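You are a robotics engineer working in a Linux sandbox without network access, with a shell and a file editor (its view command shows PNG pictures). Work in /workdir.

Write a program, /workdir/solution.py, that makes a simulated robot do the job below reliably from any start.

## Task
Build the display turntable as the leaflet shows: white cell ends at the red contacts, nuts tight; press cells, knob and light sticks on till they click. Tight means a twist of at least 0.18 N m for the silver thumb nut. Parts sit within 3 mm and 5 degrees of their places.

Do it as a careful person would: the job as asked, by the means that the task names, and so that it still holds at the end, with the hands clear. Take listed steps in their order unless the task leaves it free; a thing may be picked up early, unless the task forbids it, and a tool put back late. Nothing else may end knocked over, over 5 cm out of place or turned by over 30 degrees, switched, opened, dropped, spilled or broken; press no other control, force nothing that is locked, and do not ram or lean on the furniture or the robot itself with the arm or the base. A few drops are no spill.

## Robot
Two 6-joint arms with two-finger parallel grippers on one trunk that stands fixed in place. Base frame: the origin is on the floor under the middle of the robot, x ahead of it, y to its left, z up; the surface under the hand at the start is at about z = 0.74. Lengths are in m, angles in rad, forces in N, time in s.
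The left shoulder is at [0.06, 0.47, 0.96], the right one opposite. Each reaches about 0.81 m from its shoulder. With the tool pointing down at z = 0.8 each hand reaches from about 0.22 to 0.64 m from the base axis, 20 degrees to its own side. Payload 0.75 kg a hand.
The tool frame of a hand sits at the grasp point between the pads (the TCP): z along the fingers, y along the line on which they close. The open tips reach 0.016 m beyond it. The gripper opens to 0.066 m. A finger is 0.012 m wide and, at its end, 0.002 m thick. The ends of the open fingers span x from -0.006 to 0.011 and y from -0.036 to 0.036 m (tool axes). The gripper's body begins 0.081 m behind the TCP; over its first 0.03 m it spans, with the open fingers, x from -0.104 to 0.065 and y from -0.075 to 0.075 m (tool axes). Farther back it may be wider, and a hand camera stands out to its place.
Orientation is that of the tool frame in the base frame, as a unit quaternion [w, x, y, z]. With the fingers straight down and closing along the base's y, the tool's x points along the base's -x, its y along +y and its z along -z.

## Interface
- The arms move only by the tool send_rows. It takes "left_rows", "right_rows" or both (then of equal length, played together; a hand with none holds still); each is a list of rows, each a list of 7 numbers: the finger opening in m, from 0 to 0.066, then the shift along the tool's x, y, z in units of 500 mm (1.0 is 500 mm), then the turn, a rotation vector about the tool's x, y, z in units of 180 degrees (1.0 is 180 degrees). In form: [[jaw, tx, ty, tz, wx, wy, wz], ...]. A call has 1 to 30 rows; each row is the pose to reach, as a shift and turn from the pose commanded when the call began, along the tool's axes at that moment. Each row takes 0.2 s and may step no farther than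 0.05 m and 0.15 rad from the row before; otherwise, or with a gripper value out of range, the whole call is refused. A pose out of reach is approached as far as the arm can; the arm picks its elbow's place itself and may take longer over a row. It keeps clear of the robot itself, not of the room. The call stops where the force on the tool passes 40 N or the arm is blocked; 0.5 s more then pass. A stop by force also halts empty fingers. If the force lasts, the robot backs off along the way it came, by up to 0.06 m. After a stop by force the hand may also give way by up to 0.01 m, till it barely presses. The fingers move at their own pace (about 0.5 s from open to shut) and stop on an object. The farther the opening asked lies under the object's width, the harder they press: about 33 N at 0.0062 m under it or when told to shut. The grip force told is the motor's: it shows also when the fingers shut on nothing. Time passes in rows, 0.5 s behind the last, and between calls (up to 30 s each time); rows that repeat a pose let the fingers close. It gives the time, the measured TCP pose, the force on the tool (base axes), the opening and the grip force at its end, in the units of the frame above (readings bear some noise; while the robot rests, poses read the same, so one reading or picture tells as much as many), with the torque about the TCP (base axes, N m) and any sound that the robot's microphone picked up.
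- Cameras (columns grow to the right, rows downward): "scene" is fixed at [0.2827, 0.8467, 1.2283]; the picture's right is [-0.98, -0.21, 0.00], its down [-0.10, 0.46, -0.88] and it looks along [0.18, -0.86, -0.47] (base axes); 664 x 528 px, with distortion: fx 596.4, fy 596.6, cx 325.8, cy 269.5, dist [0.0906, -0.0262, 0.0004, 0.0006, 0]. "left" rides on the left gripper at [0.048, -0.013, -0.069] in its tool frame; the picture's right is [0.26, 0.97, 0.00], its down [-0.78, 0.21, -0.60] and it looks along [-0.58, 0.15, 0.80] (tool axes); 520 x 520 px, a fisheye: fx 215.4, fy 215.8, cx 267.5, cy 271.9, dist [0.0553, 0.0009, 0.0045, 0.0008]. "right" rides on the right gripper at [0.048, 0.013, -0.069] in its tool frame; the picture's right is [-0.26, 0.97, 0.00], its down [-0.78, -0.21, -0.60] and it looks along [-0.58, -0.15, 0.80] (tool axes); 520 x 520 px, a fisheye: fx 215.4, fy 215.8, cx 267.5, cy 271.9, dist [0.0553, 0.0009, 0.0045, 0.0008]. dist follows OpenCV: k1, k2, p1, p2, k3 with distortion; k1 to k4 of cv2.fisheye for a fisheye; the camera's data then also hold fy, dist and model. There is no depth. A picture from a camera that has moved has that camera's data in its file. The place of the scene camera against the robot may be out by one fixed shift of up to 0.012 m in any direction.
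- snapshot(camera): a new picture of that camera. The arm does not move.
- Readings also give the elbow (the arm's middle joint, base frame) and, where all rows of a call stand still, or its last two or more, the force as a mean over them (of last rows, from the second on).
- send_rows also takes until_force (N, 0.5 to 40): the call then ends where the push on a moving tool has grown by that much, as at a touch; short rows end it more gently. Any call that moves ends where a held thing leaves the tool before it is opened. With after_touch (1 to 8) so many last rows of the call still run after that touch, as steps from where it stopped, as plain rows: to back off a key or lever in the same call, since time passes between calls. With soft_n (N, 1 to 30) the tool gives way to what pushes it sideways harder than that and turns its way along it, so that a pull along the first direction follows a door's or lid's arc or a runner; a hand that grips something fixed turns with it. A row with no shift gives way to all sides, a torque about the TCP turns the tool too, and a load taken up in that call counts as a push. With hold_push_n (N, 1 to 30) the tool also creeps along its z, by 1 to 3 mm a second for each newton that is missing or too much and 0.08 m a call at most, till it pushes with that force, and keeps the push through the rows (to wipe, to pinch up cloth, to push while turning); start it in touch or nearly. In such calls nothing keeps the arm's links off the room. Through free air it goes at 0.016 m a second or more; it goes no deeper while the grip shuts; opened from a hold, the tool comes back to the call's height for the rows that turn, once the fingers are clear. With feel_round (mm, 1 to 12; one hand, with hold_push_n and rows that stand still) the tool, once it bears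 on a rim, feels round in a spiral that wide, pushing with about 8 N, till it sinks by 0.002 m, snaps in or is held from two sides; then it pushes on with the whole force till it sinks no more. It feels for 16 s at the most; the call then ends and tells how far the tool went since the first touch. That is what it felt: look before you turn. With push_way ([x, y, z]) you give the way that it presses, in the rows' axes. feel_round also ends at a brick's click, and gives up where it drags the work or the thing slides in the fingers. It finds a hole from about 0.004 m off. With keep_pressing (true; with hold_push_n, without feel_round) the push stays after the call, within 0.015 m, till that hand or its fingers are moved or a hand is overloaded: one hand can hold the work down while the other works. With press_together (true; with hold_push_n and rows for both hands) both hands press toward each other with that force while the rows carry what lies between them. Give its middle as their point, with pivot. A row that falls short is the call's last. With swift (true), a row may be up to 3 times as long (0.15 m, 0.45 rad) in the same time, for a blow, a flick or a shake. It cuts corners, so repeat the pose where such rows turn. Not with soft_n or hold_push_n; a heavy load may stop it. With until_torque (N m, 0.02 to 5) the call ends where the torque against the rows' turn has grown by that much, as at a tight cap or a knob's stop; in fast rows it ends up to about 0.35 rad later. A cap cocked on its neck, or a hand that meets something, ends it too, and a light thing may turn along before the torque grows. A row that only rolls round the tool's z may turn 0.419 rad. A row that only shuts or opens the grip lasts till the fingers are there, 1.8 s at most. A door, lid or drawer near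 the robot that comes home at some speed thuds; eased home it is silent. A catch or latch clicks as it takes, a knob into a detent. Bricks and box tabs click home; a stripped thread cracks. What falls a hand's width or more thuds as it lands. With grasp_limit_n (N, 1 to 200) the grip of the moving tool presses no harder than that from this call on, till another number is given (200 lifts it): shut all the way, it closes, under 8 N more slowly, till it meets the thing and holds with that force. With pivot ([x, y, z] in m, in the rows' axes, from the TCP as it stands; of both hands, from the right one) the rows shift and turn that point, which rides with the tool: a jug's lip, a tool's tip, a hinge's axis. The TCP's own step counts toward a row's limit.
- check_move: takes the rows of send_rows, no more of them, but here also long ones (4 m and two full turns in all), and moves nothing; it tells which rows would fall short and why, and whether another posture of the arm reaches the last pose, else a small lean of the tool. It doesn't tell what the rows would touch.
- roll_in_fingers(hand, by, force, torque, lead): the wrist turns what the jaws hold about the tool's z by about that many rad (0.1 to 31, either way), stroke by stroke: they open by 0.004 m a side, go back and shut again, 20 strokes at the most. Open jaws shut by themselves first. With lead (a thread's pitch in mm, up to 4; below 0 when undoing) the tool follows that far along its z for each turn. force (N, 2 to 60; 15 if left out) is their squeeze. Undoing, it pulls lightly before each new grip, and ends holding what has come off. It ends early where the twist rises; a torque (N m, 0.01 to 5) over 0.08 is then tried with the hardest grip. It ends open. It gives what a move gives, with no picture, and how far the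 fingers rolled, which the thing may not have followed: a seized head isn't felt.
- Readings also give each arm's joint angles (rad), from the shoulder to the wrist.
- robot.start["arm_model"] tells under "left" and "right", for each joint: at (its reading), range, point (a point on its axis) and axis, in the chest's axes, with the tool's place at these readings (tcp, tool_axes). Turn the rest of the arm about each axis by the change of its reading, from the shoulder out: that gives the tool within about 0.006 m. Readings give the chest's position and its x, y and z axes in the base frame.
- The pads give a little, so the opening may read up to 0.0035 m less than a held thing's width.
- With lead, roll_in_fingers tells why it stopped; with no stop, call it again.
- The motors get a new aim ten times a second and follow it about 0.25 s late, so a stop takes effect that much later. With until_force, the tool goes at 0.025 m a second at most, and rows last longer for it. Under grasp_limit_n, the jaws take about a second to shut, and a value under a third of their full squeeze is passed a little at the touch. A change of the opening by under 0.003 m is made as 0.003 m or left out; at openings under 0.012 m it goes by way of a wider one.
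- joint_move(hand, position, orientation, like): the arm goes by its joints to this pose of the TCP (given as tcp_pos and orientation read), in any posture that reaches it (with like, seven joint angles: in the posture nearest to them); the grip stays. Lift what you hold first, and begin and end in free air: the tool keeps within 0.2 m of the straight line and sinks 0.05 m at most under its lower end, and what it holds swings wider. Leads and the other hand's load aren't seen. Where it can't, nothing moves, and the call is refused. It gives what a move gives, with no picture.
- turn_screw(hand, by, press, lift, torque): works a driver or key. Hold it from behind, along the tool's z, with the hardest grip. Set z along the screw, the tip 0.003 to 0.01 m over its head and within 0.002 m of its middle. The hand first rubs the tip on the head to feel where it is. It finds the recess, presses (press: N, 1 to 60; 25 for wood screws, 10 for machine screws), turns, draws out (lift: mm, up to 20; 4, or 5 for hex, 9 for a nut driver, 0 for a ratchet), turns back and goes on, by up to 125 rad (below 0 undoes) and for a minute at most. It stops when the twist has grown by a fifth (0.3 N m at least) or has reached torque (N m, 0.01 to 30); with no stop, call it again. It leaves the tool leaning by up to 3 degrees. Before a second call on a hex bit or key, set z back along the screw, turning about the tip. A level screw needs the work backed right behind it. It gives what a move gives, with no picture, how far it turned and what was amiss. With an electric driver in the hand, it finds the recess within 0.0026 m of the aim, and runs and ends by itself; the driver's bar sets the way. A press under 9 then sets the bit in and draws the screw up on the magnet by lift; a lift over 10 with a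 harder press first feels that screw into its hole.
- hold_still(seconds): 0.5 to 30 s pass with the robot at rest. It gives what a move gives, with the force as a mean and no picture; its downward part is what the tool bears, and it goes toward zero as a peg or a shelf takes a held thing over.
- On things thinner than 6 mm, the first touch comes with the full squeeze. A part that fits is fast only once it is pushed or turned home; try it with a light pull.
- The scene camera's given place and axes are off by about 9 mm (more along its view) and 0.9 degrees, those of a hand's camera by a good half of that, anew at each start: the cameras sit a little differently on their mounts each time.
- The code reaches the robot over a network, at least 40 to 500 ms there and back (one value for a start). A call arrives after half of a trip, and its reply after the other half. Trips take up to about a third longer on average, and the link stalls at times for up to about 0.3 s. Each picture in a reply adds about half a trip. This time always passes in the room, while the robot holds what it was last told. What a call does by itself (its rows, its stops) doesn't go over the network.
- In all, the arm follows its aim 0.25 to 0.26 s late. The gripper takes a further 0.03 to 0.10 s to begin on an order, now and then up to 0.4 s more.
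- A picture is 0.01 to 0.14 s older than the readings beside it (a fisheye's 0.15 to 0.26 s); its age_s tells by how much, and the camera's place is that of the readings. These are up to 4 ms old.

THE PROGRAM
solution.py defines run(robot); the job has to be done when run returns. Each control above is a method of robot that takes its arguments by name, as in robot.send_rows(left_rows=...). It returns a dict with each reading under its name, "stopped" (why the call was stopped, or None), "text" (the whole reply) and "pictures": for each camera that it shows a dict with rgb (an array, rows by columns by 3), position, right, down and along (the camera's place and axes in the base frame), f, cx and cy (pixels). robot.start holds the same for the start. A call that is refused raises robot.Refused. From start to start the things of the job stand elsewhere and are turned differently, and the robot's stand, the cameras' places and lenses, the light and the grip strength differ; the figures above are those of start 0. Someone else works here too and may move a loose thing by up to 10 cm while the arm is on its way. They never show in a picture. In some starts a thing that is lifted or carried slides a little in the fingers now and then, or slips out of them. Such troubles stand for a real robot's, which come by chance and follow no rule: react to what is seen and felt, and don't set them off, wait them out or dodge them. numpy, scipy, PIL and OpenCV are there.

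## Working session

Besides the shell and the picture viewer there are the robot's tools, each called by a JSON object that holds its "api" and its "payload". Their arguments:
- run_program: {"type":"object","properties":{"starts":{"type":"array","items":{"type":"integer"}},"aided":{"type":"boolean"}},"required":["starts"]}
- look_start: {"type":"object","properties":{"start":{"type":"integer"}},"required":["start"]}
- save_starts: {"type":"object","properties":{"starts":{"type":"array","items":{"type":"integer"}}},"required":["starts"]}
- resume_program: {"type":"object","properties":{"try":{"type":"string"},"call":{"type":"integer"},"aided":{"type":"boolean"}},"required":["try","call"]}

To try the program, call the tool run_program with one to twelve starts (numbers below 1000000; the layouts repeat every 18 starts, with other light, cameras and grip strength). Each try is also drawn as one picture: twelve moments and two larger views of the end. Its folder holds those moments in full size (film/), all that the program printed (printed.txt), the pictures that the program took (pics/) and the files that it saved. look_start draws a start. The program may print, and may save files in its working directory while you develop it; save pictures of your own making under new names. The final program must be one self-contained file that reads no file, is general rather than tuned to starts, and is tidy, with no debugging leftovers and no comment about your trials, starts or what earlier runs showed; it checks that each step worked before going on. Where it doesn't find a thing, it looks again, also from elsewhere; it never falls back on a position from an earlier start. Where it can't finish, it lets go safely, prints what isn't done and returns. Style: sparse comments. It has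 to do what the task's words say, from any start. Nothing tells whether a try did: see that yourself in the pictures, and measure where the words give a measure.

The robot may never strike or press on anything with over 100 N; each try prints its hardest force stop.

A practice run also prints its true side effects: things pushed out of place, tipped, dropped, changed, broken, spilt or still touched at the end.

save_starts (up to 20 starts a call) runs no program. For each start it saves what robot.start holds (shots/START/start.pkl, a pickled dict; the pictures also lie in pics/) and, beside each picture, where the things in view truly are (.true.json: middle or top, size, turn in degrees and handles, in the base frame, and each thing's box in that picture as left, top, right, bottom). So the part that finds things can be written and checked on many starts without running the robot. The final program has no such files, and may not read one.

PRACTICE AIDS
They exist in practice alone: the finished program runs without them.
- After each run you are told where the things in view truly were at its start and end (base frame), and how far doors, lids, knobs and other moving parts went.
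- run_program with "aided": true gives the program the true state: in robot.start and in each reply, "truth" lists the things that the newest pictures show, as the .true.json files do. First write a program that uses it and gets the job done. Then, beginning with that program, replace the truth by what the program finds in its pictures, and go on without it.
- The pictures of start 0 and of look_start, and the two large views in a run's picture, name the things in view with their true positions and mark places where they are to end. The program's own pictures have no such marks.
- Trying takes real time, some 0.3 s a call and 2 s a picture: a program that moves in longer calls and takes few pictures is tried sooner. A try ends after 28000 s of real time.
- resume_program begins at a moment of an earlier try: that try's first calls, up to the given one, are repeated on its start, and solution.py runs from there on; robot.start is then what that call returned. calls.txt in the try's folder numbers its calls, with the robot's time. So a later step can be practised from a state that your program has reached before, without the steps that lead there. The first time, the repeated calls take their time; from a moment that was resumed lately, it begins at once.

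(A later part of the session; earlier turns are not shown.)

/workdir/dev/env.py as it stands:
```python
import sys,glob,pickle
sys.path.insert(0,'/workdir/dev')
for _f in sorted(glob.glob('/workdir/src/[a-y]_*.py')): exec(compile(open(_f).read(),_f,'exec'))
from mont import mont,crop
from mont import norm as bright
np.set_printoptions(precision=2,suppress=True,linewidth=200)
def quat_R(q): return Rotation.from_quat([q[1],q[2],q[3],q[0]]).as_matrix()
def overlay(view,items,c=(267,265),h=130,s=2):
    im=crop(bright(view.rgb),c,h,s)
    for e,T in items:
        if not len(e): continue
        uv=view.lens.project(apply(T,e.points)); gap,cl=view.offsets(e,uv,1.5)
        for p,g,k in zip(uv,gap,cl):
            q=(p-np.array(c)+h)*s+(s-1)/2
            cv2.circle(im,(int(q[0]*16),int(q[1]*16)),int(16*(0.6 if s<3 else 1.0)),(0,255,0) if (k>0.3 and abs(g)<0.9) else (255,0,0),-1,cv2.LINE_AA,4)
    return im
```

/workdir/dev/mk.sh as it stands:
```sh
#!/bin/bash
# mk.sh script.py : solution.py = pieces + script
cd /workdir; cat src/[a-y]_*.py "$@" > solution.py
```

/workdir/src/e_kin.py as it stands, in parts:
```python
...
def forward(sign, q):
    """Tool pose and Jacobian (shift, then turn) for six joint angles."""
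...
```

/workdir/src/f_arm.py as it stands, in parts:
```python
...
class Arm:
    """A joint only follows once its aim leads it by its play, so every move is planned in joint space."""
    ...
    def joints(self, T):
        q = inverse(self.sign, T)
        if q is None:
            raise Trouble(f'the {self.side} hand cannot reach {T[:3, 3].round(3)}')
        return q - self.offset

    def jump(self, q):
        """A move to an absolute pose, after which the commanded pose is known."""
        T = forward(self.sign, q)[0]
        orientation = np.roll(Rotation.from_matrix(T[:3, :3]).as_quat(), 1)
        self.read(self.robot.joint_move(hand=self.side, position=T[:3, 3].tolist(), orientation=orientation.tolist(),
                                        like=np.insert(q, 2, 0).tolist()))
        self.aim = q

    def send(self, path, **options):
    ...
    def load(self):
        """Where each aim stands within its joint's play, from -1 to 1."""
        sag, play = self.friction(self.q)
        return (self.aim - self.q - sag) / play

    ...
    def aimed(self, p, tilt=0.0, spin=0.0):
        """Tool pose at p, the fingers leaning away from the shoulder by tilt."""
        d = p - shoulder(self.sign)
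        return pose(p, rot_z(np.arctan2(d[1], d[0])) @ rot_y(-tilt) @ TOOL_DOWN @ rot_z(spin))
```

{"api": "run_program", "payload": {"starts": [3,7], "aided": true}}

```text
start 3: the program ran to its end; ended at 347 s after 220 calls; force stops 0; side effects: none; picture: runs/011_start3/film.png
truly, at the start (base frame, m): turntable base middle [0.398, 0.08, 0.77], turned -39.0 degrees; gear motor middle [0.417, -0.203, 0.757], turned 98.0 degrees; green gear middle [0.461, -0.117, 0.754], turned -89.0 degrees; blue gear middle [0.386, -0.118, 0.754], turned -89.0 degrees; orange gear middle [0.544, -0.115, 0.768], turned -89.0 degrees; plywood deck middle [0.452, 0.368, 0.763], turned -89.0 degrees; red wheel middle [0.285, 0.454, 0.751], turned -89.0 degrees; red wheel middle [0.287, 0.394, 0.751], turned -89.0 degrees; red wheel middle [0.288, 0.334, 0.751], turned -89.0 degrees; red wheel middle [0.289, 0.274, 0.751], turned -89.0 degrees; round platter middle [0.54, -0.242, 0.767], turned -101.0 degrees; green backdrop middle [0.57, 0.37, 0.794], turned -89.0 degrees; round cell middle [0.305, -0.152, 0.757], turned -89.0 degrees; round cell middle [0.307, -0.252, 0.757], turned -89.0 degrees; silver thumb nut middle [0.33, 0.455, 0.752], turned -89.0 degrees; silver thumb nut middle [0.332, 0.395, 0.752], turned -89.0 degrees
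truly, at the end (base frame, m): turntable base middle [0.398, 0.08, 0.77], turned -39.0 degrees; gear motor middle [0.417, -0.203, 0.757], turned 98.0 degrees; green gear middle [0.461, -0.117, 0.754], turned -89.0 degrees; blue gear middle [0.386, -0.118, 0.754], turned -89.0 degrees; orange gear middle [0.544, -0.115, 0.768], turned -89.0 degrees; plywood deck middle [0.452, 0.368, 0.763], turned -89.0 degrees; red wheel middle [0.285, 0.454, 0.751], turned -89.0 degrees; red wheel middle [0.287, 0.394, 0.751], turned -89.0 degrees; red wheel middle [0.288, 0.334, 0.751], turned -89.0 degrees; red wheel middle [0.289, 0.274, 0.751], turned -89.0 degrees; round platter middle [0.54, -0.242, 0.767], turned -101.0 degrees; green backdrop middle [0.57, 0.37, 0.794], turned -89.0 degrees; round cell middle [0.305, -0.152, 0.757], turned -89.0 degrees; round cell middle [0.307, -0.252, 0.757], turned -89.0 degrees; silver thumb nut middle [0.33, 0.455, 0.752], turned -89.0 degrees; silver thumb nut middle [0.332, 0.395, 0.752], turned -89.0 degrees

start 7: the program ran to its end; ended at 401 s after 220 calls; force stops 0; side effects: none; picture: runs/011_start7/film.png
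truly, at the start (base frame, m): turntable base middle [0.409, 0.067, 0.77], turned 27.0 degrees; gear motor middle [0.399, -0.189, 0.757], turned 62.0 degrees; green gear middle [0.46, -0.122, 0.754], turned -90.0 degrees; blue gear middle [0.385, -0.122, 0.754], turned -90.0 degrees; orange gear middle [0.543, -0.122, 0.768], turned -90.0 degrees; plywood deck middle [0.464, 0.362, 0.763], turned -90.0 degrees; red wheel middle [0.298, 0.45, 0.751], turned -90.0 degrees; red wheel middle [0.299, 0.39, 0.751], turned -90.0 degrees; red wheel middle [0.299, 0.331, 0.751], turned -90.0 degrees; red wheel middle [0.3, 0.271, 0.751], turned -90.0 degrees; round platter middle [0.521, -0.24, 0.767], turned -80.0 degrees; green backdrop middle [0.582, 0.362, 0.794], turned -90.0 degrees; round cell middle [0.304, -0.155, 0.757], turned -90.0 degrees; round cell middle [0.304, -0.255, 0.757], turned -90.0 degrees; silver thumb nut middle [0.343, 0.451, 0.752], turned -90.0 degrees; silver thumb nut middle [0.344, 0.391, 0.752], turned -90.0 degrees
truly, at the end (base frame, m): turntable base middle [0.409, 0.067, 0.77], turned 27.0 degrees; gear motor middle [0.399, -0.189, 0.757], turned 62.0 degrees; green gear middle [0.46, -0.122, 0.754], turned -90.0 degrees; blue gear middle [0.385, -0.122, 0.754], turned -90.0 degrees; orange gear middle [0.543, -0.122, 0.768], turned -90.0 degrees; plywood deck middle [0.464, 0.362, 0.763], turned -90.0 degrees; red wheel middle [0.298, 0.45, 0.751], turned -90.0 degrees; red wheel middle [0.299, 0.39, 0.751], turned -90.0 degrees; red wheel middle [0.299, 0.331, 0.751], turned -90.0 degrees; red wheel middle [0.3, 0.271, 0.751], turned -90.0 degrees; round platter middle [0.521, -0.24, 0.767], turned -80.0 degrees; green backdrop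 middle [0.582, 0.362, 0.794], turned -90.0 degrees; round cell middle [0.304, -0.155, 0.757], turned -90.0 degrees; round cell middle [0.304, -0.255, 0.757], turned -90.0 degrees; silver thumb nut middle [0.343, 0.451, 0.752], turned -90.0 degrees; silver thumb nut middle [0.344, 0.391, 0.752], turned -90.0 degrees
```

```bash
cd /workdir/dev; python t3.py 011
```

```text
False travel rms [1.29 1.56 2.28] max [2.9  3.39 6.1 ] ang 0.91 qrms [3.2 4.5 7.3 2.8 3.9 5. ]
False down rms [1.04 0.66 1.42] max [2.58 1.43 3.21] ang 0.69 qrms [1.5 3.7 5.2 2.4 4.4 3.3]
False trim0 rms [0.91 0.66 2.33] max [2.16 1.69 4.6 ] ang 0.9 qrms [1.6 4.2 4.6 3.  3.6 4.6]
False trim1 rms [0.91 0.57 1.3 ] max [2.16 1.76 3.3 ] ang 0.66 qrms [1.4 2.9 3.6 2.1 3.7 2.9]
False trim2 rms [1.26 0.64 1.37] max [2.46 1.33 3.19] ang 0.86 qrms [1.1 2.9 4.5 2.2 5.  2.2]
False desc1 rms [1.29 0.88 1.23] max [3.13 2.47 3.1 ] ang 0.94 qrms [1.9 2.  3.9 3.  4.5 2.5]
False desc2 rms [0.79 0.62 1.1 ] max [1.82 1.25 2.4 ] ang 0.58 qrms [1.3 2.5 4.3 3.1 4.7 2.6]
False desc3 rms [0.63 0.6  1.03] max [1.96 1.27 1.91] ang 0.82 qrms [1.  2.4 3.8 2.6 4.5 2.9]
False desc4 rms [0.65 0.73 1.1 ] max [1.63 1.96 2.2 ] ang 0.71 qrms [1.6 2.3 4.6 2.5 5.  2.7]
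True travel rms [0.91 1.09 2.12] max [2.38 1.87 5.1 ] ang 0.82 qrms [2.3 4.9 5.1 3.3 3.9 3.7]
True down rms [1.19 0.83 1.93] max [2.38 1.89 7.91] ang 0.87 qrms [1.9 3.4 4.8 2.4 3.7 3.7]
True trim0 rms [0.64 0.93 2.19] max [1.25 1.85 4.21] ang 0.69 qrms [2.  3.7 4.1 2.9 4.8 4.8]
True trim1 rms [1.07 0.56 1.59] max [2.96 1.92 3.79] ang 0.85 qrms [1.  2.8 4.8 2.4 5.3 3.2]
True trim2 rms [1.09 0.64 1.47] max [2.56 1.57 2.71] ang 0.74 qrms [1.5 2.2 3.3 3.  2.9 2.9]
True desc1 rms [1.08 0.73 1.07] max [1.87 2.12 2.  ] ang 0.7 qrms [1.5 1.9 5.1 3.1 5.1 3.3]
True desc2 rms [1.02 0.48 1.29] max [2.65 1.07 4.1 ] ang 0.83 qrms [1.2 2.1 3.1 2.5 4.8 2.9]
True desc3 rms [0.92 0.63 1.07] max [2.69 1.87 3.4 ] ang 0.94 qrms [1.3 2.1 3.9 3.5 5.4 3.7]
True desc4 rms [0.85 0.73 1.05] max [1.7  2.31 2.41] ang 0.69 qrms [1.8 2.5 3.7 2.7 5.2 3.4]
0 +1  [2-8] n=41 c=[ 5.02 -2.44] sd=1.84  [8-60] n=6 c=[5.25 6.87] sd=0.97  [60-9000] n=19 c=[  3.56 -23.24] sd=2.62
0 -1  [2-8] n=47 c=[-4.05  0.47] sd=1.71  [8-60] n=7 c=[-3.3  -4.27] sd=1.85  [60-9000] n=16 c=[-4.17  3.46] sd=1.84
1 +1  [2-8] n=124 c=[ -8.47 -20.54] sd=2.64  [8-60] n=126 c=[ -8.94 -22.14] sd=2.71  [60-9000] n=22 c=[-6.76 -9.75] sd=3.37
1 -1  [2-8] n=34 c=[-33.41 -56.53] sd=2.06  [8-60] n=8 c=[-33.35 -53.97] sd=2.54  [60-9000] n=22 c=[-34.24 -65.15] sd=2.63
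2 +1  [2-8] n=95 c=[-1.21 -7.19] sd=3.40  [8-60] n=151 c=[-2.85 -4.88] sd=4.74  [60-9000] n=26 c=[ -2.65 -19.87] sd=3.35
2 -1  [2-8] n=30 c=[-16.24  -5.98] sd=3.51  [8-60] n=22 c=[-12.32  -3.56] sd=3.17  [60-9000] n=26 c=[-20.13 -17.22] sd=6.38
3 +1  [2-8] n=96 c=[ 1.31 -1.67] sd=2.47  [8-60] n=31 c=[ 0.79 -0.32] sd=2.73
3 -1  [2-8] n=108 c=[-0.95  3.03] sd=2.63  [8-60] n=20 c=[ 0.27 -4.47] sd=2.24
4 +1  [2-8] n=33 c=[ -1.15 -15.67] sd=3.70  [8-60] n=24 c=[ -0.95 -12.77] sd=2.73  [60-9000] n=28 c=[3.26 0.91] sd=3.94
4 -1  [2-8] n=55 c=[ -2.83 -14.03] sd=3.83  [8-60] n=194 c=[-2.22 -6.16] sd=4.20  [60-9000] n=61 c=[ -3.8  -15.56] sd=3.46
5 +1  [2-8] n=72 c=[ 4.13 -4.6 ] sd=3.99  [8-60] n=24 c=[5.87 4.03] sd=3.88  [60-9000] n=22 c=[8.13 2.64] sd=4.01
5 -1  [2-8] n=79 c=[-2.59  7.  ] sd=3.33  [8-60] n=26 c=[-0.82 -6.3 ] sd=3.06  [60-9000] n=23 c=[-5.91 -2.88] sd=2.16
```

```bash
cd /workdir/dev; cat > t4.py <<'E'
from ba import *
mv=pickle.load(open('/workdir/runs/011_start3/log.pkl','rb'))
np.set_printoptions(precision=1,suppress=True,linewidth=200,sign=' ',floatmode='fixed')
f=lambda v:' '.join(f'{x:6.1f}' for x in v*1e3)
for i in list(range(9,45)):
    m=mv[i]; print(f"{m['tag']:6s} daim",f(np.clip(m['aim']-mv[i-1]['aim'],-.099,.099)),'| dq',f(np.clip(m['q']-m['q0'],-.099,.099)),'| e',f(m['aim']-m['q']))
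E
python t4.py; head -30 ../runs/011_start3/calls.txt | cut -c1-300; ls ../runs/011_start3
```

```text
travel daim  -99.0  -99.0   99.0   12.1   99.0  -99.0 | dq  -99.0  -99.0   99.0   10.6   99.0  -99.0 | e   -2.0  -26.3   -0.8    0.5    1.5   -7.9
down   daim    6.8   59.9   48.6   -3.8  -95.4   -4.1 | dq    1.6   38.2   49.3   -5.7  -90.6   -3.1 | e    3.2   -4.6   -1.5    2.5   -3.2   -8.9
trim0  daim    0.0    0.0    5.0   -5.0    6.3   16.1 | dq    0.4    1.7    8.6   -2.4    2.3   -0.0 | e    2.8   -6.2   -5.2   -0.1    0.8    7.2
trim1  daim   -8.4  -21.6    0.0    7.8  -10.5    0.0 | dq   -0.5   -0.6    0.6    3.8   -3.4    5.6 | e   -5.0  -27.2   -5.7    3.9   -6.3    1.6
trim2  daim   -2.1   -4.3    0.0    2.9   -2.6  -11.9 | dq    0.2   -6.6    0.2    5.4  -11.8   -2.2 | e   -7.3  -24.9   -5.9    1.4    2.9   -8.2
desc1  daim   -2.2   28.5    7.4   -5.8  -11.1   -4.4 | dq   -3.9   11.1    3.0   -4.2   -7.1   -4.8 | e   -5.6   -7.4   -1.6   -0.2   -1.1   -7.8
desc2  daim    0.0    8.8    8.5    7.4  -14.9    0.0 | dq   -0.8    9.8    6.9    5.2  -10.3   -3.8 | e   -4.9   -8.4    0.1    2.1   -5.6   -4.0
desc3  daim    0.0    8.2    7.7    2.1  -15.7   -0.9 | dq    0.1    7.4    6.4    0.8  -14.9   -1.5 | e   -5.0   -7.6    1.4    3.3   -6.4   -3.4
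desc4  daim    0.0    9.0    7.3    1.1  -15.5    7.8 | dq   -0.1    7.2   11.4   -0.5  -21.6    0.0 | e   -4.9   -5.8   -2.7    4.9   -0.2    4.4
travel daim   99.0  -99.0   99.0  -10.6   72.1   99.0 | dq   99.0  -99.0   99.0   -3.7   69.1   99.0 | e    8.4  -21.0   -1.0   -1.9    2.8   12.8
down   daim    5.0   68.4   50.8   -0.1  -99.0    8.3 | dq    9.4   50.4   54.4    0.5  -99.0   12.2 | e    4.0   -3.0   -4.5   -2.5   -0.0    8.9
trim0  daim  -14.9    0.0    1.4   -0.6    5.0  -16.5 | dq   -4.5    1.5    1.8   -5.3    1.0   -5.0 | e   -6.3   -4.5   -4.9    2.2    3.9   -2.6
trim1  daim   -3.4    0.0    0.0    5.6    0.4    0.0 | dq   -3.5    0.9    0.0    4.9    1.7   -3.6 | e   -6.3   -5.4   -4.9    2.9    2.6    1.0
trim2  daim    0.0   -0.0    0.0    0.0   -9.0    6.9 | dq   -2.1    3.1    0.6    2.8   -5.0   -0.4 | e   -4.2   -8.4   -5.6    0.1   -1.4    8.2
desc1  daim   10.2    6.8    7.7   -5.0  -15.0    5.1 | dq    1.1    5.6   -0.0   -4.3  -10.4    9.3 | e    4.9   -7.1    2.2   -0.6   -6.1    4.0
desc2  daim    1.5   10.7   12.8    3.8  -19.1  -12.0 | dq    0.3    8.7   16.1    3.8  -24.2   -3.9 | e    6.1   -5.1   -1.1   -0.6   -1.1   -4.0
desc3  daim    1.2   11.9    3.4   -3.8  -16.2   -0.3 | dq    1.5   13.4    7.0   -2.3  -14.3   -3.4 | e    5.8   -6.7   -4.7   -2.1   -3.0   -0.9
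desc4  daim    0.0   10.4    3.9   -0.8  -17.7    8.4 | dq   -0.0    8.2    0.5    0.1  -19.3   -0.0 | e    5.9   -4.6   -1.3   -2.9   -1.3    7.5
travel daim  -99.0   10.6  -99.0   -0.3   35.4   99.0 | dq  -99.0   13.4  -99.0   -0.5   35.0   99.0 | e   -0.7   -7.4  -15.8   -2.6   -0.9   14.0
down   daim    6.8   50.5   59.1    4.8  -99.0    6.5 | dq    0.3   49.8   43.7    2.0  -99.0   11.8 | e    5.8   -6.7   -0.4    0.2   -0.3    8.7
trim0  daim  -15.4    0.9    2.9   -3.8    5.3  -17.7 | dq   -6.6    2.3    2.0    0.7    5.2   -8.4 | e   -3.1   -8.1    0.5   -4.2   -0.1   -0.6
trim1  daim    0.0    0.0  -17.6   -1.6    2.4    6.8 | dq    0.3    0.6   -3.5   -3.9    1.7    0.2 | e   -3.3   -8.7  -13.6   -1.9    0.6    5.9
trim2  daim    0.0    0.0   12.0    5.4    1.1    2.9 | dq   -0.1    0.5    1.8   -0.3    0.1    1.4 | e   -3.3   -9.2   -3.4    3.8    1.6    7.4
desc1  daim    0.0    8.9    9.4    2.1  -25.2    1.2 | dq   -0.8    5.0    8.7    8.2  -22.7   -0.0 | e   -2.5   -5.3   -2.7   -2.4   -0.8    8.6
desc2  daim    0.0   11.9    7.2   -4.1  -16.3  -13.0 | dq    0.8    9.7    8.6   -3.4  -17.4   -3.0 | e   -3.3   -3.1   -4.1   -3.1    0.2   -1.4
desc3  daim    0.0   12.3    5.3   -2.9  -16.3    9.5 | dq   -0.4   17.3    1.0   -6.0  -12.7    7.1 | e   -2.9   -8.1    0.2    0.0   -3.4    0.9
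desc4  daim    0.0    6.0    9.9    5.8  -16.4    0.0 | dq    0.2    5.9    7.9   -2.2  -14.7    3.2 | e   -3.1   -7.9    2.1    8.0   -5.1   -2.3
travel daim   99.0   99.0  -99.0    5.1   99.0  -99.0 | dq   99.0   99.0  -99.0   14.3   99.0  -99.0 | e    7.5   -7.8  -15.8   -1.3    1.6   -1.8
down   daim    4.1   38.7   59.6   -9.8  -89.8    7.5 | dq    5.1   37.0   47.3   -8.9  -90.6   -1.6 | e    6.5   -6.1   -3.5   -2.2    2.4    7.4
trim0  daim    0.0    9.5  -25.7   -0.5   12.1    3.8 | dq    0.8    8.2   -7.1   -0.5    6.1    1.9 | e    5.7   -4.8  -22.1   -2.2    8.4    9.2
trim1  daim    0.0    1.3   -5.8    0.0    6.0    2.6 | dq    0.5    8.7  -18.0   -2.1   17.9    8.6 | e    5.2  -12.2   -9.9   -0.1   -3.5    3.2
trim2  daim    0.0  -21.6   18.5   -3.0  -13.0  -11.1 | dq    0.7   -2.6   10.8   -0.8  -19.3    0.4 | e    4.5  -31.3   -2.2   -2.3    2.8   -8.3
desc1  daim    0.0    0.1   11.2   -2.3  -17.7   -3.0 | dq    0.9   -1.1   10.3   -5.6  -12.0   -3.9 | e    3.5  -30.1   -1.4    1.0   -2.9   -7.4
desc2  daim  -10.0   31.6    4.4    9.5   -9.7   -3.3 | dq   -0.3    9.0    4.4    3.7  -10.1   -6.8 | e   -6.2   -7.5   -1.5    6.8   -2.6   -3.9
desc3  daim   -2.8    8.7    6.2    4.9  -13.6   11.1 | dq   -4.3   10.5    2.7   10.3  -11.9    0.0 | e   -4.7   -9.3    2.0    1.3   -4.2    7.2
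desc4  daim    0.0    6.2    9.4   -4.9  -13.5    0.4 | dq    0.3    3.0   15.1   -1.5  -16.5   -0.3 | e   -5.0   -6.2   -3.7   -2.1   -1.2    7.9
1 1.5 s joint_move
2 3.7 s joint_move
3 7.3 s send_rows
4 9.5 s send_rows
5 10.7 s send_rows
6 12.2 s send_rows
7 13.7 s send_rows
8 15.4 s send_rows
9 17.1 s send_rows
10 18.8 s send_rows
11 20.5 s send_rows
12 23.0 s send_rows
13 24.4 s send_rows
14 25.5 s send_rows
15 26.6 s send_rows
16 27.7 s send_rows
17 29.2 s send_rows
18 30.5 s send_rows
19 31.5 s send_rows
20 32.8 s send_rows
21 35.1 s send_rows
22 37.0 s send_rows
23 38.7 s send_rows
24 39.9 s send_rows
25 41.4 s send_rows
26 42.9 s send_rows
27 44.8 s send_rows
28 46.5 s send_rows
29 48.1 s send_rows
30 50.6 s send_rows
calls.txt
film
film.png
log.pkl
pics
printed.txt
solution.py
```

```bash
cd /workdir; cat > dev/x1.py <<'E'

import pickle
def run(robot):
    A=Arm(robot,'left'); mv=[]
    A.jump(A.joints(A.aimed(np.array([0.45,0.2,0.9]))))
    def do(tag,d,n=1):
        A.send(list(np.linspace(A.aim,A.aim+np.array(d)*1e-3,n+1)[1:])); mv.append(dict(tag=tag,q=A.q,aim=A.aim,r=A.reply))
    for k in range(6): do('still',[0]*6)
    for k in range(16): do('roll',[0,0,0,0,0,1.5])
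    for k in range(16): do('pitch',[0,0,0,0,1,0])
    for k in range(12): do('pitch-',[0,0,0,0,-1,0])
    for k in range(16): do('waist',[1,0,0,0,0,0])
    for k in range(12): do('waist-',[-1,0,0,0,0,0],3)
    for k in range(12): do('sh',[0,3,0,0,0,0],3)
    for k in range(6): do('still',[0]*6)
    pickle.dump(mv,open('log.pkl','wb'))
E
dev/mk.sh dev/x1.py
```

```text
(no output)
```

{"api": "run_program", "payload": {"starts": [3], "aided": true}}

```text
start 3: the program ran to its end; ended at 95 s after 97 calls; force stops 0; side effects: none; picture: runs/012_start3/film.png
truly, at the start (base frame, m): turntable base middle [0.398, 0.08, 0.77], turned -39.0 degrees; gear motor middle [0.417, -0.203, 0.757], turned 98.0 degrees; green gear middle [0.461, -0.117, 0.754], turned -89.0 degrees; blue gear middle [0.386, -0.118, 0.754], turned -89.0 degrees; orange gear middle [0.544, -0.115, 0.768], turned -89.0 degrees; plywood deck middle [0.452, 0.368, 0.763], turned -89.0 degrees; red wheel middle [0.285, 0.454, 0.751], turned -89.0 degrees; red wheel middle [0.287, 0.394, 0.751], turned -89.0 degrees; red wheel middle [0.288, 0.334, 0.751], turned -89.0 degrees; red wheel middle [0.289, 0.274, 0.751], turned -89.0 degrees; round platter middle [0.54, -0.242, 0.767], turned -101.0 degrees; green backdrop middle [0.57, 0.37, 0.794], turned -89.0 degrees; round cell middle [0.305, -0.152, 0.757], turned -89.0 degrees; round cell middle [0.307, -0.252, 0.757], turned -89.0 degrees; silver thumb nut middle [0.33, 0.455, 0.752], turned -89.0 degrees; silver thumb nut middle [0.332, 0.395, 0.752], turned -89.0 degrees
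truly, at the end (base frame, m): turntable base middle [0.398, 0.08, 0.77], turned -39.0 degrees; gear motor middle [0.417, -0.203, 0.757], turned 98.0 degrees; green gear middle [0.461, -0.117, 0.754], turned -89.0 degrees; blue gear middle [0.386, -0.118, 0.754], turned -89.0 degrees; orange gear middle [0.544, -0.115, 0.768], turned -89.0 degrees; plywood deck middle [0.452, 0.368, 0.763], turned -89.0 degrees; red wheel middle [0.285, 0.454, 0.751], turned -89.0 degrees; red wheel middle [0.287, 0.394, 0.751], turned -89.0 degrees; red wheel middle [0.288, 0.334, 0.751], turned -89.0 degrees; red wheel middle [0.289, 0.274, 0.751], turned -89.0 degrees; round platter middle [0.54, -0.242, 0.767], turned -101.0 degrees; green backdrop middle [0.57, 0.37, 0.794], turned -89.0 degrees; round cell middle [0.305, -0.152, 0.757], turned -89.0 degrees; round cell middle [0.307, -0.252, 0.757], turned -89.0 degrees; silver thumb nut middle [0.33, 0.455, 0.752], turned -89.0 degrees; silver thumb nut middle [0.332, 0.395, 0.752], turned -89.0 degrees
```

```bash
cd /workdir/dev; cat > t4.py <<'E'
from ba import *
mv=pickle.load(open('/workdir/runs/012_start3/log.pkl','rb'))
f=lambda v:' '.join(f'{x:5.1f}' for x in np.array(v)*1e3)
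m0=mv[0]
for m in mv:
    r=m['r']; print(f"{m['tag']:6s}",f(m['q']-m0['q']),'|',' '.join(f'{x:3.0f}' for x in ((np.array(r['left_joint angles'])-m0['r']['left_joint angles'])*1e3)[[0,1,3,4,5,6]]),'|',f(np.array(r['left_tcp_pos'])-m0['r']['left_tcp_pos']))
E
python t4.py
```

```text
still    0.0   0.0   0.0   0.0   0.0   0.0 |   0   0   0   0   0   0 |   0.0   0.0   0.0
still    0.0   0.2  -0.3   0.0  -0.2   0.0 |   0   0   0   0   0   0 |   0.1  -0.1   0.0
still    0.0   0.5  -1.2   0.0  -0.7   0.0 |   0   0   0   0   0   0 |   0.4  -0.3   0.1
still   -0.0   1.3  -2.5   0.3   0.3  -1.4 |   0   2  -2   0   0  -2 |   0.5  -0.4   0.1
still    0.5   1.2  -2.4  -0.5  -0.2  -1.8 |   2   2  -2   0   0  -2 |   0.5  -0.5   0.1
still    0.4   1.3  -2.6  -0.5  -0.3  -1.8 |   2   2  -2   0   0  -2 |   0.6  -0.5   0.1
roll     0.4   1.5  -3.0  -0.5  -0.5  -1.8 |   2   2  -2   0   0  -2 |   0.7  -0.6   0.1
roll     0.6   1.4  -3.1  -0.5  -0.5  -1.7 |   2   2  -2   0   0  -2 |   0.7  -0.7   0.2
roll     0.6   2.0  -4.1  -0.4   0.0  -1.7 |   2   2  -4   0   0  -2 |   0.8  -0.8   0.2
roll     0.5   2.1  -4.3  -0.5  -0.1  -1.7 |   2   2  -4   0   0  -2 |   0.9  -0.8   0.2
roll     0.5   1.8  -3.9  -0.7  -1.8  -1.7 |   2   2  -4   0  -2  -2 |   1.1  -0.9   0.2
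roll     0.6   2.0  -4.2  -0.6  -2.0  -1.7 |   2   2  -4   0  -2  -2 |   1.2  -1.0   0.2
roll     0.6   2.4  -4.5  -0.6  -2.4  -1.7 |   2   2  -4   0  -2  -2 |   1.3  -1.1   0.1
roll     0.6   2.4  -4.5  -0.6  -2.4  -1.7 |   2   2  -4   0  -2  -2 |   1.3  -1.1   0.1
roll     0.8   2.6  -4.8   1.3  -0.6   0.1 |   2   4  -4   2   0   0 |   0.8  -1.3   0.1
roll     0.8   2.8  -5.1   1.4  -0.8   0.1 |   2   4  -4   2   0   0 |   0.9  -1.4   0.1
roll     0.7   3.1  -5.6   1.3  -0.5   0.1 |   2   4  -5   2   0   0 |   1.0  -1.4   0.1
roll     0.8   3.2  -5.4   1.4  -0.5   0.1 |   2   4  -5   2   0   0 |   0.9  -1.4   0.0
roll     0.8   3.2  -5.4   1.4  -0.5   0.1 |   2   4  -5   2   0   0 |   0.9  -1.4   0.0
roll     0.9   3.4  -5.7   1.4  -0.7   0.1 |   2   4  -5   2   0   0 |   1.0  -1.5   0.0
roll     0.7   3.3  -5.9   1.1  -3.0  15.6 |   2   4  -5   2  -3  16 |   1.5  -1.7   0.1
roll     0.7   3.5  -5.9   1.1  -3.1  15.6 |   2   4  -5   2  -3  16 |   1.5  -1.7   0.0
pitch    1.1   3.2  -5.3   1.2   0.2  16.4 |   2   4  -5   2   0  16 |   0.7  -1.4   0.0
pitch    1.0   4.9  -7.4   1.1   6.8  16.4 |   2   5  -7   2   7  16 |   0.1  -0.9  -0.2
pitch    1.1   4.5  -7.1   0.9   7.1  15.8 |   2   5  -7   2   7  16 |   0.0  -0.8  -0.1
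pitch    1.1   4.7  -7.5   0.9   6.9  15.8 |   2   5  -7   2   7  16 |   0.1  -0.9  -0.1
pitch    1.1   4.7  -7.5   0.9   6.9  15.8 |   2   5  -7   2   7  16 |   0.1  -0.9  -0.1
pitch    1.3   4.8  -7.6   0.9   6.8  15.8 |   2   5  -7   2   7  16 |   0.1  -1.0  -0.1
pitch    1.2   4.9  -7.8   0.9   6.7  15.8 |   2   5  -7   2   7  16 |   0.2  -1.0  -0.1
pitch    1.3   5.3  -8.6   1.0   7.3  15.9 |   2   5  -9   2   7  16 |   0.2  -1.1  -0.1
pitch    1.3   5.4  -8.7   1.0   5.7  15.9 |   2   5  -9   2   5  16 |   0.5  -1.3  -0.1
pitch    1.3   6.9  -9.3   0.1  15.6  16.6 |   2   7  -9   0  16  16 |  -1.0  -0.1  -0.6
pitch    1.4   7.0  -9.8   0.2  16.9  16.6 |   2   7  -9   0  18  16 |  -1.1  -0.1  -0.5
pitch    1.3   7.1 -10.0   0.1  16.8  16.6 |   2   7  -9   0  18  16 |  -1.0  -0.1  -0.5
pitch    1.5   7.2 -10.1   0.2  16.7  16.6 |   2   7  -9   0  18  16 |  -1.0  -0.2  -0.5
pitch    1.4   7.5 -11.0   0.2  17.4  16.6 |   2   7 -11   0  18  16 |  -0.9  -0.2  -0.4
pitch    1.4   7.5 -11.0   0.2  17.4  16.6 |   2   7 -11   0  18  16 |  -0.9  -0.2  -0.4
pitch    1.4   7.7 -11.0   0.2  17.3  16.6 |   2   7 -11   0  18  16 |  -0.9  -0.2  -0.5
pitch-   1.4   7.7 -11.0   0.2  17.3  16.6 |   2   7 -11   0  18  16 |  -0.9  -0.2  -0.5
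pitch-   1.5   7.9 -10.9   0.1  17.6  16.0 |   2   7 -11   0  18  16 |  -1.0  -0.2  -0.6
pitch-   1.5   7.5 -10.3   0.1  16.9  16.0 |   2   7  -9   0  18  16 |  -1.0  -0.2  -0.6
pitch-   1.5   7.9 -10.9   0.1  17.6  16.0 |   2   7 -11   0  18  16 |  -1.0  -0.2  -0.6
pitch-   1.7   8.2 -11.5   0.2  17.9  16.1 |   2   9 -11   0  18  16 |  -1.0  -0.3  -0.6
pitch-   1.6   8.4 -11.6   0.1  17.8  16.0 |   2   9 -11   0  18  16 |  -0.9  -0.3  -0.6
pitch-   1.9   8.2 -11.8  -0.3  17.8  16.2 |   4   9 -11   0  18  16 |  -0.9  -0.4  -0.5
pitch-   1.8   8.4 -12.0  -0.3  17.7  16.2 |   4   9 -11   0  18  16 |  -0.8  -0.4  -0.5
pitch-   2.4   8.1 -11.3  -0.2  10.8  16.3 |   4   9 -11   0  11  16 |   0.0  -1.3  -0.6
pitch-   1.9   8.0 -11.2   1.0   8.9  16.7 |   4   9 -11   2   9  16 |   0.3  -1.5  -0.6
pitch-   2.0   8.1 -11.0   1.0   8.9  16.7 |   4   9 -11   2   9  16 |   0.2  -1.5  -0.7
pitch-   2.0   8.1 -11.0   1.0   8.9  16.7 |   4   9 -11   2   9  16 |   0.2  -1.5  -0.7
waist    1.8   8.1 -11.0   1.5   8.9  16.6 |   2   9 -11   2   9  16 |   0.2  -1.5  -0.7
waist    2.0   8.1 -11.0   1.0   8.9  16.7 |   4   9 -11   2   9  16 |   0.2  -1.5  -0.7
waist    2.3   8.1 -11.1   0.8   8.8  16.2 |   4   9 -11   2   9  16 |   0.2  -1.6  -0.7
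waist    2.4   8.2 -11.3   0.9   8.7  16.2 |   4   9 -11   2   9  16 |   0.2  -1.7  -0.7
waist    2.4   8.2 -11.3   0.9   8.7  16.2 |   4   9 -11   2   9  16 |   0.2  -1.7  -0.7
waist    2.5   8.3 -11.4   1.0   8.6  16.3 |   4   9 -11   2   9  16 |   0.2  -1.8  -0.7
waist    6.5   8.7 -12.1   0.0   8.7  16.2 |   7   9 -11   0   9  16 |  -0.6  -3.3  -0.7
waist    6.6   8.8 -12.2   0.1   8.6  16.3 |   7   9 -11   0   9  16 |  -0.6  -3.4  -0.7
waist    8.6   8.8 -12.0  -0.1   8.1  16.3 |   9   9 -11   0   9  16 |  -1.1  -4.1  -0.8
waist    8.9   8.8 -11.9  -0.3   8.2  17.8 |   9   9 -11   0   9  18 |  -1.2  -4.2  -0.8
waist   10.2   8.7 -12.0  -0.3   8.2  18.2 |  11   9 -11   0   9  18 |  -1.5  -4.7  -0.7
waist   10.4   8.8 -12.0  -0.2   8.2  18.2 |  11   9 -11   0   9  18 |  -1.6  -4.8  -0.8
waist   12.0   8.6 -11.2   0.3   7.0  18.7 |  12   9 -11   0   7  18 |  -2.1  -5.5  -0.9
waist   13.1   8.3 -11.1   0.0   7.3  19.8 |  14   9 -11   0   7  19 |  -2.4  -5.8  -0.8
waist   13.1   8.5 -11.0   0.0   7.1  19.8 |  14   9 -11   0   7  19 |  -2.4  -5.8  -0.9
waist   15.7   8.8 -11.6  -2.5   6.5  20.8 |  16   9 -11  -2   7  21 |  -2.6  -6.6  -0.9
waist-  15.7   9.0 -11.6  -2.5   6.4  20.8 |  16   9 -11  -2   7  21 |  -2.6  -6.6  -1.0
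waist-  16.0   9.0 -11.5  -2.4   6.4  20.9 |  16   9 -11  -2   7  21 |  -2.7  -6.7  -1.0
waist-  16.0   9.1 -11.7  -2.4   6.7  21.5 |  18   9 -11  -2   7  21 |  -2.7  -6.7  -1.0
waist-  16.2   9.8 -11.7  -0.4  11.5  21.3 |  18   9 -11   0  12  21 |  -3.8  -6.5  -1.3
waist-  16.3  10.1 -12.5  -0.5  11.9  21.4 |  18  11 -12   0  12  21 |  -3.7  -6.6  -1.2
waist-  15.9  10.1 -12.6   0.0  12.3  21.2 |  16  11 -12   0  12  21 |  -3.7  -6.5  -1.2
waist-  15.8  10.6 -13.5  -0.0  13.2  21.2 |  16  11 -12   0  14  21 |  -3.6  -6.5  -1.2
waist-  15.7  10.6 -13.7  -0.1  13.2  21.1 |  16  11 -12   0  14  21 |  -3.5  -6.5  -1.1
waist-  15.3  10.6 -13.8  -0.6  13.1  18.5 |  16  11 -12   0  14  19 |  -3.3  -6.3  -1.1
waist-  14.8  10.5 -14.3  -0.8  14.1  18.3 |  16  11 -14   0  14  19 |  -3.2  -6.0  -0.9
waist-  12.2  10.6 -13.3   1.4   3.1  18.7 |  12  11 -12   2   4  19 |  -1.2  -6.5  -1.3
waist-  12.0  10.9 -13.0   1.5   2.9  18.6 |  12  11 -11   2   4  19 |  -1.2  -6.4  -1.5
sh      11.7  10.1  -7.3   1.4  -0.1  18.5 |  12  11  -7   2   0  19 |  -2.0  -5.6  -2.7
sh      11.5  10.6  -7.6   1.3  10.9  18.5 |  12  11  -7   2  11  19 |  -3.7  -4.3  -2.8
sh      11.4  10.5  -7.5   0.8   7.1  18.5 |  12  11  -7   2   7  19 |  -3.0  -4.6  -2.8
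sh      11.3  11.0  -7.7   1.3   3.4  19.0 |  12  11  -7   2   4  19 |  -2.4  -5.1  -3.0
sh      10.9  15.3  -7.5   0.9   3.6  18.9 |  12  16  -7   2   4  19 |  -2.6  -4.6  -5.1
sh      11.2  19.3  -8.1   0.9   3.3  19.0 |  12  19  -7   2   4  19 |  -2.7  -4.7  -6.8
sh      11.4  19.5  -8.1  -0.4   3.1  19.2 |  12  19  -7   0   4  19 |  -2.6  -4.6  -6.9
sh      10.8  24.9  -7.4  -0.4   4.6  19.0 |  12  26  -7   0   4  19 |  -3.2  -3.8  -9.6
sh      10.4  25.2  -7.3   0.1   3.8  18.9 |  11  26  -7   0   4  19 |  -3.1  -3.8  -9.8
sh      10.4  30.4  -8.2  -0.1   9.0  18.9 |  11  32  -7   0   9  19 |  -4.0  -3.1 -11.9
sh      10.5  31.0  -8.0   0.1   3.8  18.9 |  11  32  -7   0   4  19 |  -3.3  -3.7 -12.3
sh      10.8  35.2  -8.2  -0.6   4.3  19.1 |  11  35  -7   0   5  19 |  -3.6  -3.5 -14.2
still   10.8  35.4  -8.2  -0.6   4.2  19.1 |  11  35  -7   0   5  19 |  -3.6  -3.5 -14.3
still   10.6  35.5  -8.0  -0.6   4.2  19.0 |  11  35  -7   0   5  19 |  -3.6  -3.4 -14.4
still   10.6  35.9  -8.4  -0.6   4.5  19.0 |  11  37  -7   0   5  19 |  -3.6  -3.4 -14.5
still   10.6  35.9  -8.4  -0.6   4.5  19.0 |  11  37  -7   0   5  19 |  -3.6  -3.4 -14.5
still   10.5  36.0  -8.2  -0.7   4.5  19.0 |  11  37  -7   0   5  19 |  -3.6  -3.3 -14.6
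still   10.5  36.2  -8.2  -0.7   4.4  19.0 |  11  37  -7   0   5  19 |  -3.6  -3.3 -14.7
```

```bash
cd /workdir/dev; cat > t4.py <<'E'
from ba import *
mv=pickle.load(open('/workdir/runs/012_start3/log.pkl','rb'))
f=lambda v:' '.join(f'{x:5.1f}' for x in np.array(v)*1e3)
for i,m in enumerate(mv):
    r=m['r']; J=forward(1,m['q'])[1]; tau=-J.T@np.r_[r['left_wrist_force'],r['left_wrist_torque']]
    if i>3 and i<92: print(f"{m['tag']:6s}",f(m['aim']-m['q']),'|',' '.join(f'{x:5.2f}' for x in tau))
print(mv[30]['r']['text'])
E
python t4.py
```

```text
still    2.3  -7.2 -17.5  -0.1   3.2  -3.5 |  0.05 -0.08 -1.59 -0.01 -1.21 -0.06
still    2.4  -7.3 -17.3  -0.1   3.3  -3.5 |  0.01 -0.58 -1.79 -0.02 -1.10 -0.05
roll     2.4  -7.5 -17.0  -0.1   3.5  -2.0 | -0.17 -0.34 -1.56 -0.09 -1.05 -0.04
roll     2.2  -7.4 -16.8  -0.2   3.5  -0.5 |  0.16 -0.19 -1.33  0.09 -0.97 -0.08
roll     2.2  -8.0 -15.8  -0.2   3.0   1.0 | -0.29 -0.51 -1.59 -0.14 -1.00 -0.07
roll     2.3  -8.1 -15.7  -0.1   3.1   2.5 | -0.18 -0.35 -1.39 -0.08 -0.93 -0.05
roll     2.3  -7.8 -16.1   0.0   4.8   4.0 |  0.32  0.17 -0.84  0.13 -0.80  0.07
roll     2.2  -8.0 -15.7   0.0   5.0   5.4 | -0.29  0.14 -0.83 -0.17 -0.73  0.01
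roll     2.2  -8.4 -15.4   0.0   5.3   6.9 |  0.59  0.04 -0.40  0.17 -0.35  0.05
roll     2.2  -8.4 -15.4   0.0   5.3   8.4 |  0.29  0.06 -0.26  0.13 -0.26  0.07
roll     2.0  -8.6 -15.1  -2.0   3.6   8.1 | -0.15 -0.12 -1.19  0.09 -0.79  0.12
roll     2.0  -8.8 -14.8  -2.0   3.8   9.6 | -0.10 -0.56 -1.62  0.07 -0.92  0.09
roll     2.1  -9.1 -14.3  -1.9   3.5  11.1 |  0.16  0.04 -1.39  0.17 -1.01  0.07
roll     2.0  -9.2 -14.5  -2.0   3.5  12.6 | -0.05  0.04 -1.23  0.10 -0.92  0.09
roll     2.0  -9.2 -14.5  -2.0   3.5  14.1 |  0.16 -0.22 -1.44  0.17 -0.93  0.07
roll     1.9  -9.4 -14.2  -2.0   3.7  15.6 | -0.03  0.16 -0.76  0.04 -0.61  0.04
roll     2.1  -9.3 -14.0  -1.7   6.0   1.6 |  0.28  0.71  0.52  0.09  0.02  0.05
roll     2.1  -9.5 -14.0  -1.7   6.1   3.1 |  0.17 -0.20 -0.26  0.07 -0.16  0.04
pitch    1.7  -9.1 -14.6  -1.8   3.8   2.3 |  0.56 -0.41 -1.51  0.20 -0.91  0.03
pitch    1.8 -10.9 -12.5  -1.8  -1.8   2.4 | -0.15 -0.57 -2.30 -0.10 -1.42 -0.01
pitch    1.8 -10.5 -12.8  -1.5  -1.1   2.9 |  0.26 -0.53 -1.77  0.11 -1.03  0.02
pitch    1.7 -10.7 -12.4  -1.5   0.1   2.9 |  0.13 -0.63 -1.60 -0.02 -0.87 -0.02
pitch    1.7 -10.7 -12.4  -1.5   1.1   2.9 |  0.14  0.04 -0.84  0.04 -0.63  0.04
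pitch    1.6 -10.8 -12.3  -1.6   2.2   2.9 |  0.09 -0.14 -0.59  0.06 -0.39  0.04
pitch    1.7 -10.9 -12.1  -1.5   3.3   2.9 |  0.06 -0.17 -0.61  0.03 -0.38  0.04
pitch    1.5 -11.3 -11.4  -1.6   3.7   2.9 | -0.11 -0.30 -0.74 -0.03 -0.44  0.05
pitch    1.5 -11.4 -11.2  -1.6   6.3   2.9 |  0.09  0.30  0.60  0.01  0.28  0.00
pitch    1.5 -12.9 -10.7  -0.8  -2.6   2.2 | -0.33 -0.56 -2.27 -0.16 -1.44 -0.01
pitch    1.4 -13.0 -10.1  -0.8  -2.9   2.1 | -0.11 -0.64 -1.89 -0.05 -1.11  0.00
pitch    1.5 -13.1  -9.9  -0.8  -1.8   2.2 | -0.09 -0.62 -1.80 -0.04 -1.05  0.02
pitch    1.4 -13.2  -9.8  -0.8  -0.7   2.1 |  0.02 -0.95 -1.95 -0.03 -0.99  0.00
pitch    1.5 -13.5  -8.9  -0.8  -0.4   2.1 | -0.09 -0.53 -1.19 -0.01 -0.60  0.05
pitch    1.5 -13.5  -8.9  -0.8   0.6   2.1 |  0.01 -0.00  0.13 -0.03  0.07  0.01
pitch    1.5 -13.7  -9.0  -0.8   1.7   2.1 | -0.51  0.11  0.16 -0.25  0.03  0.03
pitch-   1.5 -13.7  -9.0  -0.8   0.7   2.1 | -0.03  0.27  0.23 -0.06 -0.01 -0.01
pitch-   1.3 -13.9  -9.0  -0.7  -0.6   2.7 | -0.13  0.26  0.24 -0.04  0.03  0.03
pitch-   1.3 -13.5  -9.6  -0.7  -0.9   2.7 | -0.07 -0.03  0.27 -0.05  0.17  0.00
pitch-   1.3 -13.9  -9.0  -0.7  -2.6   2.7 |  0.03 -0.19 -1.14 -0.02 -0.72 -0.02
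pitch-   1.2 -14.2  -8.5  -0.8  -3.9   2.7 |  0.08 -0.08 -1.13  0.05 -0.77  0.04
pitch-   1.3 -14.3  -8.3  -0.7  -4.8   2.7 |  0.27 -0.03 -0.90  0.08 -0.62 -0.01
pitch-   0.9 -14.2  -8.1  -0.4  -5.8   2.6 |  0.21 -0.18 -1.16  0.03 -0.76  0.00
pitch-   1.0 -14.3  -7.9  -0.3  -6.7   2.6 | -0.17  0.08 -0.69 -0.08 -0.53  0.04
pitch-   0.4 -14.0  -8.6  -0.4  -0.8   2.4 |  0.11  0.43  0.47  0.08  0.16 -0.01
pitch-   0.9 -14.0  -8.7  -1.6   0.1   2.1 | -0.06  0.49  0.71  0.07  0.25  0.01
pitch-   0.8 -14.0  -8.9  -1.7  -0.9   2.0 | -0.22  0.16  0.21 -0.03  0.04 -0.00
pitch-   0.8 -14.0  -8.9  -1.7  -1.9   2.0 | -0.62 -0.46 -0.58 -0.20 -0.24  0.01
waist    2.0 -14.0  -8.9  -2.1  -1.9   2.2 |  0.07  0.07 -0.55  0.10 -0.46  0.02
waist    2.8 -14.0  -8.9  -1.7  -1.9   2.0 |  0.01  0.09 -0.48  0.05 -0.41  0.03
waist    3.6 -14.1  -8.8  -1.5  -1.8   2.6 |  0.32  0.39 -0.36  0.15 -0.43 -0.03
waist    4.4 -14.2  -8.7  -1.5  -1.7   2.5 | -0.01 -0.14 -0.59  0.06 -0.39  0.07
waist    5.4 -14.2  -8.7  -1.5  -1.7   2.5 | -0.04 -0.87 -1.30  0.07 -0.56  0.07
waist    6.3 -14.3  -8.5  -1.6  -1.6   2.5 |  0.34  0.35  0.06  0.21 -0.14  0.07
waist    3.3 -14.7  -7.8  -0.7  -1.7   2.5 |  0.28  0.03 -0.50  0.09 -0.41  0.01
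waist    4.2 -14.8  -7.7  -0.7  -1.6   2.5 |  0.11 -0.09 -0.68  0.06 -0.53  0.01
waist    3.3 -14.8  -8.0  -0.5  -1.2   2.5 | -0.05  0.47  0.36 -0.06  0.00  0.02
waist    3.9 -14.8  -8.0  -0.4  -1.2   1.0 | -0.17  0.59  0.53 -0.09  0.08  0.04
waist    3.7 -14.6  -7.9  -0.4  -1.2   0.6 | -0.12  0.12 -0.10 -0.04 -0.19  0.06
waist    4.4 -14.8  -8.0  -0.5  -1.2   0.5 | -0.05  0.11  0.05  0.01 -0.07  0.08
waist    3.8 -14.6  -8.7  -0.9  -0.0   0.0 |  0.03  0.83  0.49  0.04 -0.06  0.06
waist    3.8 -14.3  -8.9  -0.6  -0.3  -1.0 |  0.16  0.02 -0.03  0.06 -0.08  0.05
waist    4.8 -14.5  -8.9  -0.6  -0.2  -1.0 |  0.22 -0.06 -0.10  0.08 -0.12  0.09
waist    3.1 -14.8  -8.3   1.9   0.5  -2.1 |  0.01  0.68  0.52 -0.05  0.04 -0.05
waist-   2.1 -15.0  -8.4   1.9   0.6  -2.1 |  0.36  0.29  0.57  0.04  0.26 -0.05
waist-   0.9 -14.9  -8.4   1.8   0.6  -2.1 | -0.04  0.42  0.27 -0.16 -0.03 -0.07
waist-  -0.1 -15.1  -8.2   1.8   0.3  -2.8 |  0.44  0.04 -0.60  0.11 -0.39 -0.03
waist-  -1.4 -15.7  -8.2  -0.2  -4.5  -2.6 |  0.45 -0.11 -1.13  0.24 -0.75  0.01
waist-  -2.5 -16.0  -7.4  -0.1  -4.9  -2.7 | -0.31  0.05 -0.31 -0.11 -0.29 -0.03
waist-  -3.0 -16.1  -7.3  -0.6  -5.3  -2.5 | -0.61 -0.26 -1.07 -0.20 -0.71 -0.03
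waist-  -3.9 -16.6  -6.4  -0.6  -6.2  -2.4 | -0.32 -0.40 -1.26 -0.12 -0.73 -0.04
waist-  -4.8 -16.5  -6.2  -0.5  -6.2  -2.4 |  0.03 -0.01 -1.10 -0.05 -0.83 -0.08
waist-  -5.5 -16.6  -6.1  -0.1  -6.1   0.3 |  0.07 -0.43 -0.84  0.01 -0.47 -0.10
waist-  -5.9 -16.5  -5.6   0.2  -7.2   0.4 | -0.54 -0.02 -0.72 -0.18 -0.59 -0.03
waist-  -4.4 -16.6  -6.6  -2.0   3.9   0.0 | -0.22  0.54  1.38 -0.04  0.74 -0.01
waist-  -5.2 -16.8  -6.9  -2.1   4.1   0.1 | -0.16  0.49  1.14 -0.01  0.59 -0.01
sh      -4.9 -13.1 -12.6  -2.0   7.1   0.2 | -0.43  0.66  1.42 -0.10  0.71  0.04
sh      -4.7 -10.6 -12.3  -1.9  -3.9   0.3 | -0.09 -1.14 -2.47 -0.02 -1.27  0.08
sh      -4.6  -7.5 -12.4  -1.5  -0.1   0.3 | -0.49  0.24 -0.59 -0.18 -0.62  0.09
sh      -4.5  -5.0 -12.2  -1.9   3.6  -0.3 | -0.48  0.46 -0.06 -0.11 -0.30  0.10
sh      -4.0  -6.3 -12.4  -1.5   3.3  -0.2 | -0.70  0.37 -0.68 -0.36 -0.68 -0.07
sh      -4.4  -7.3 -11.8  -1.5   3.7  -0.3 | -0.31 -0.19 -1.36 -0.22 -0.89 -0.08
sh      -4.5  -4.5 -11.8  -0.3   3.9  -0.5 |  0.08  0.70 -0.02 -0.06 -0.39 -0.06
sh      -3.9  -6.9 -12.5  -0.2   2.4  -0.3 |  0.27  0.47 -0.79  0.05 -0.79 -0.01
sh      -3.6  -4.2 -12.6  -0.7   3.2  -0.1 | -0.03  0.32 -0.41 -0.10 -0.51 -0.03
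sh      -3.6  -6.4 -11.7  -0.5  -2.0  -0.2 | -0.02 -0.17 -1.46 -0.07 -1.06 -0.04
sh      -3.7  -4.0 -11.9  -0.7   3.2  -0.1 | -0.36  0.67  0.03 -0.20 -0.33 -0.04
sh      -3.9  -5.1 -11.7  -0.0   2.7  -0.3 |  0.05  0.31 -0.29 -0.05 -0.41 -0.02
still   -3.9  -5.3 -11.7  -0.0   2.8  -0.3 | -0.38  0.41 -0.25 -0.18 -0.41 -0.02
still   -3.8  -5.5 -11.9   0.0   2.8  -0.3 | -0.16  0.27 -0.28 -0.16 -0.38 -0.05
t: 28.7
left_tcp_pos: [0.4464, 0.203, 0.8915]
left_orientation: [-0.013, 0.287, 0.958, 0.004]
left_wrist_force: [1.5, -0.8, 0.5]
left_wrist_torque: [0.01, 0.06, 0.0]
left_grip_width: 0.0661
left_grasp_force: 0.1
left_joint angles: [0.604, 0.49, 0.0, 1.438, 0.002, 1.237, 0.021]
left_elbow: [0.2202, 0.3601, 1.196]
right_tcp_pos: [0.3439, -0.0743, 1.0139]
right_orientation: [-0.008, -0.003, 1.0, -0.009]
right_wrist_force: [-0.1, -0.4, -0.3]
right_wrist_torque: [-0.01, -0.01, -0.03]
right_grip_width: 0.0661
right_grasp_force: 0.0
right_joint angles: [0.948, 0.483, 0.0, 1.037, 0.003, 1.644, 0.941]
right_elbow: [0.1721, -0.3142, 1.1981]
left joints allow a turn about the tool's z of: [2.967, -2.967]
chest position: [0.0001, 0.0, 0.96]
chest axes: [[1.0, 0.0, 0.0], [0.0, 1.0, 0.0], [0.0, 0.0, 1.0]]
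```

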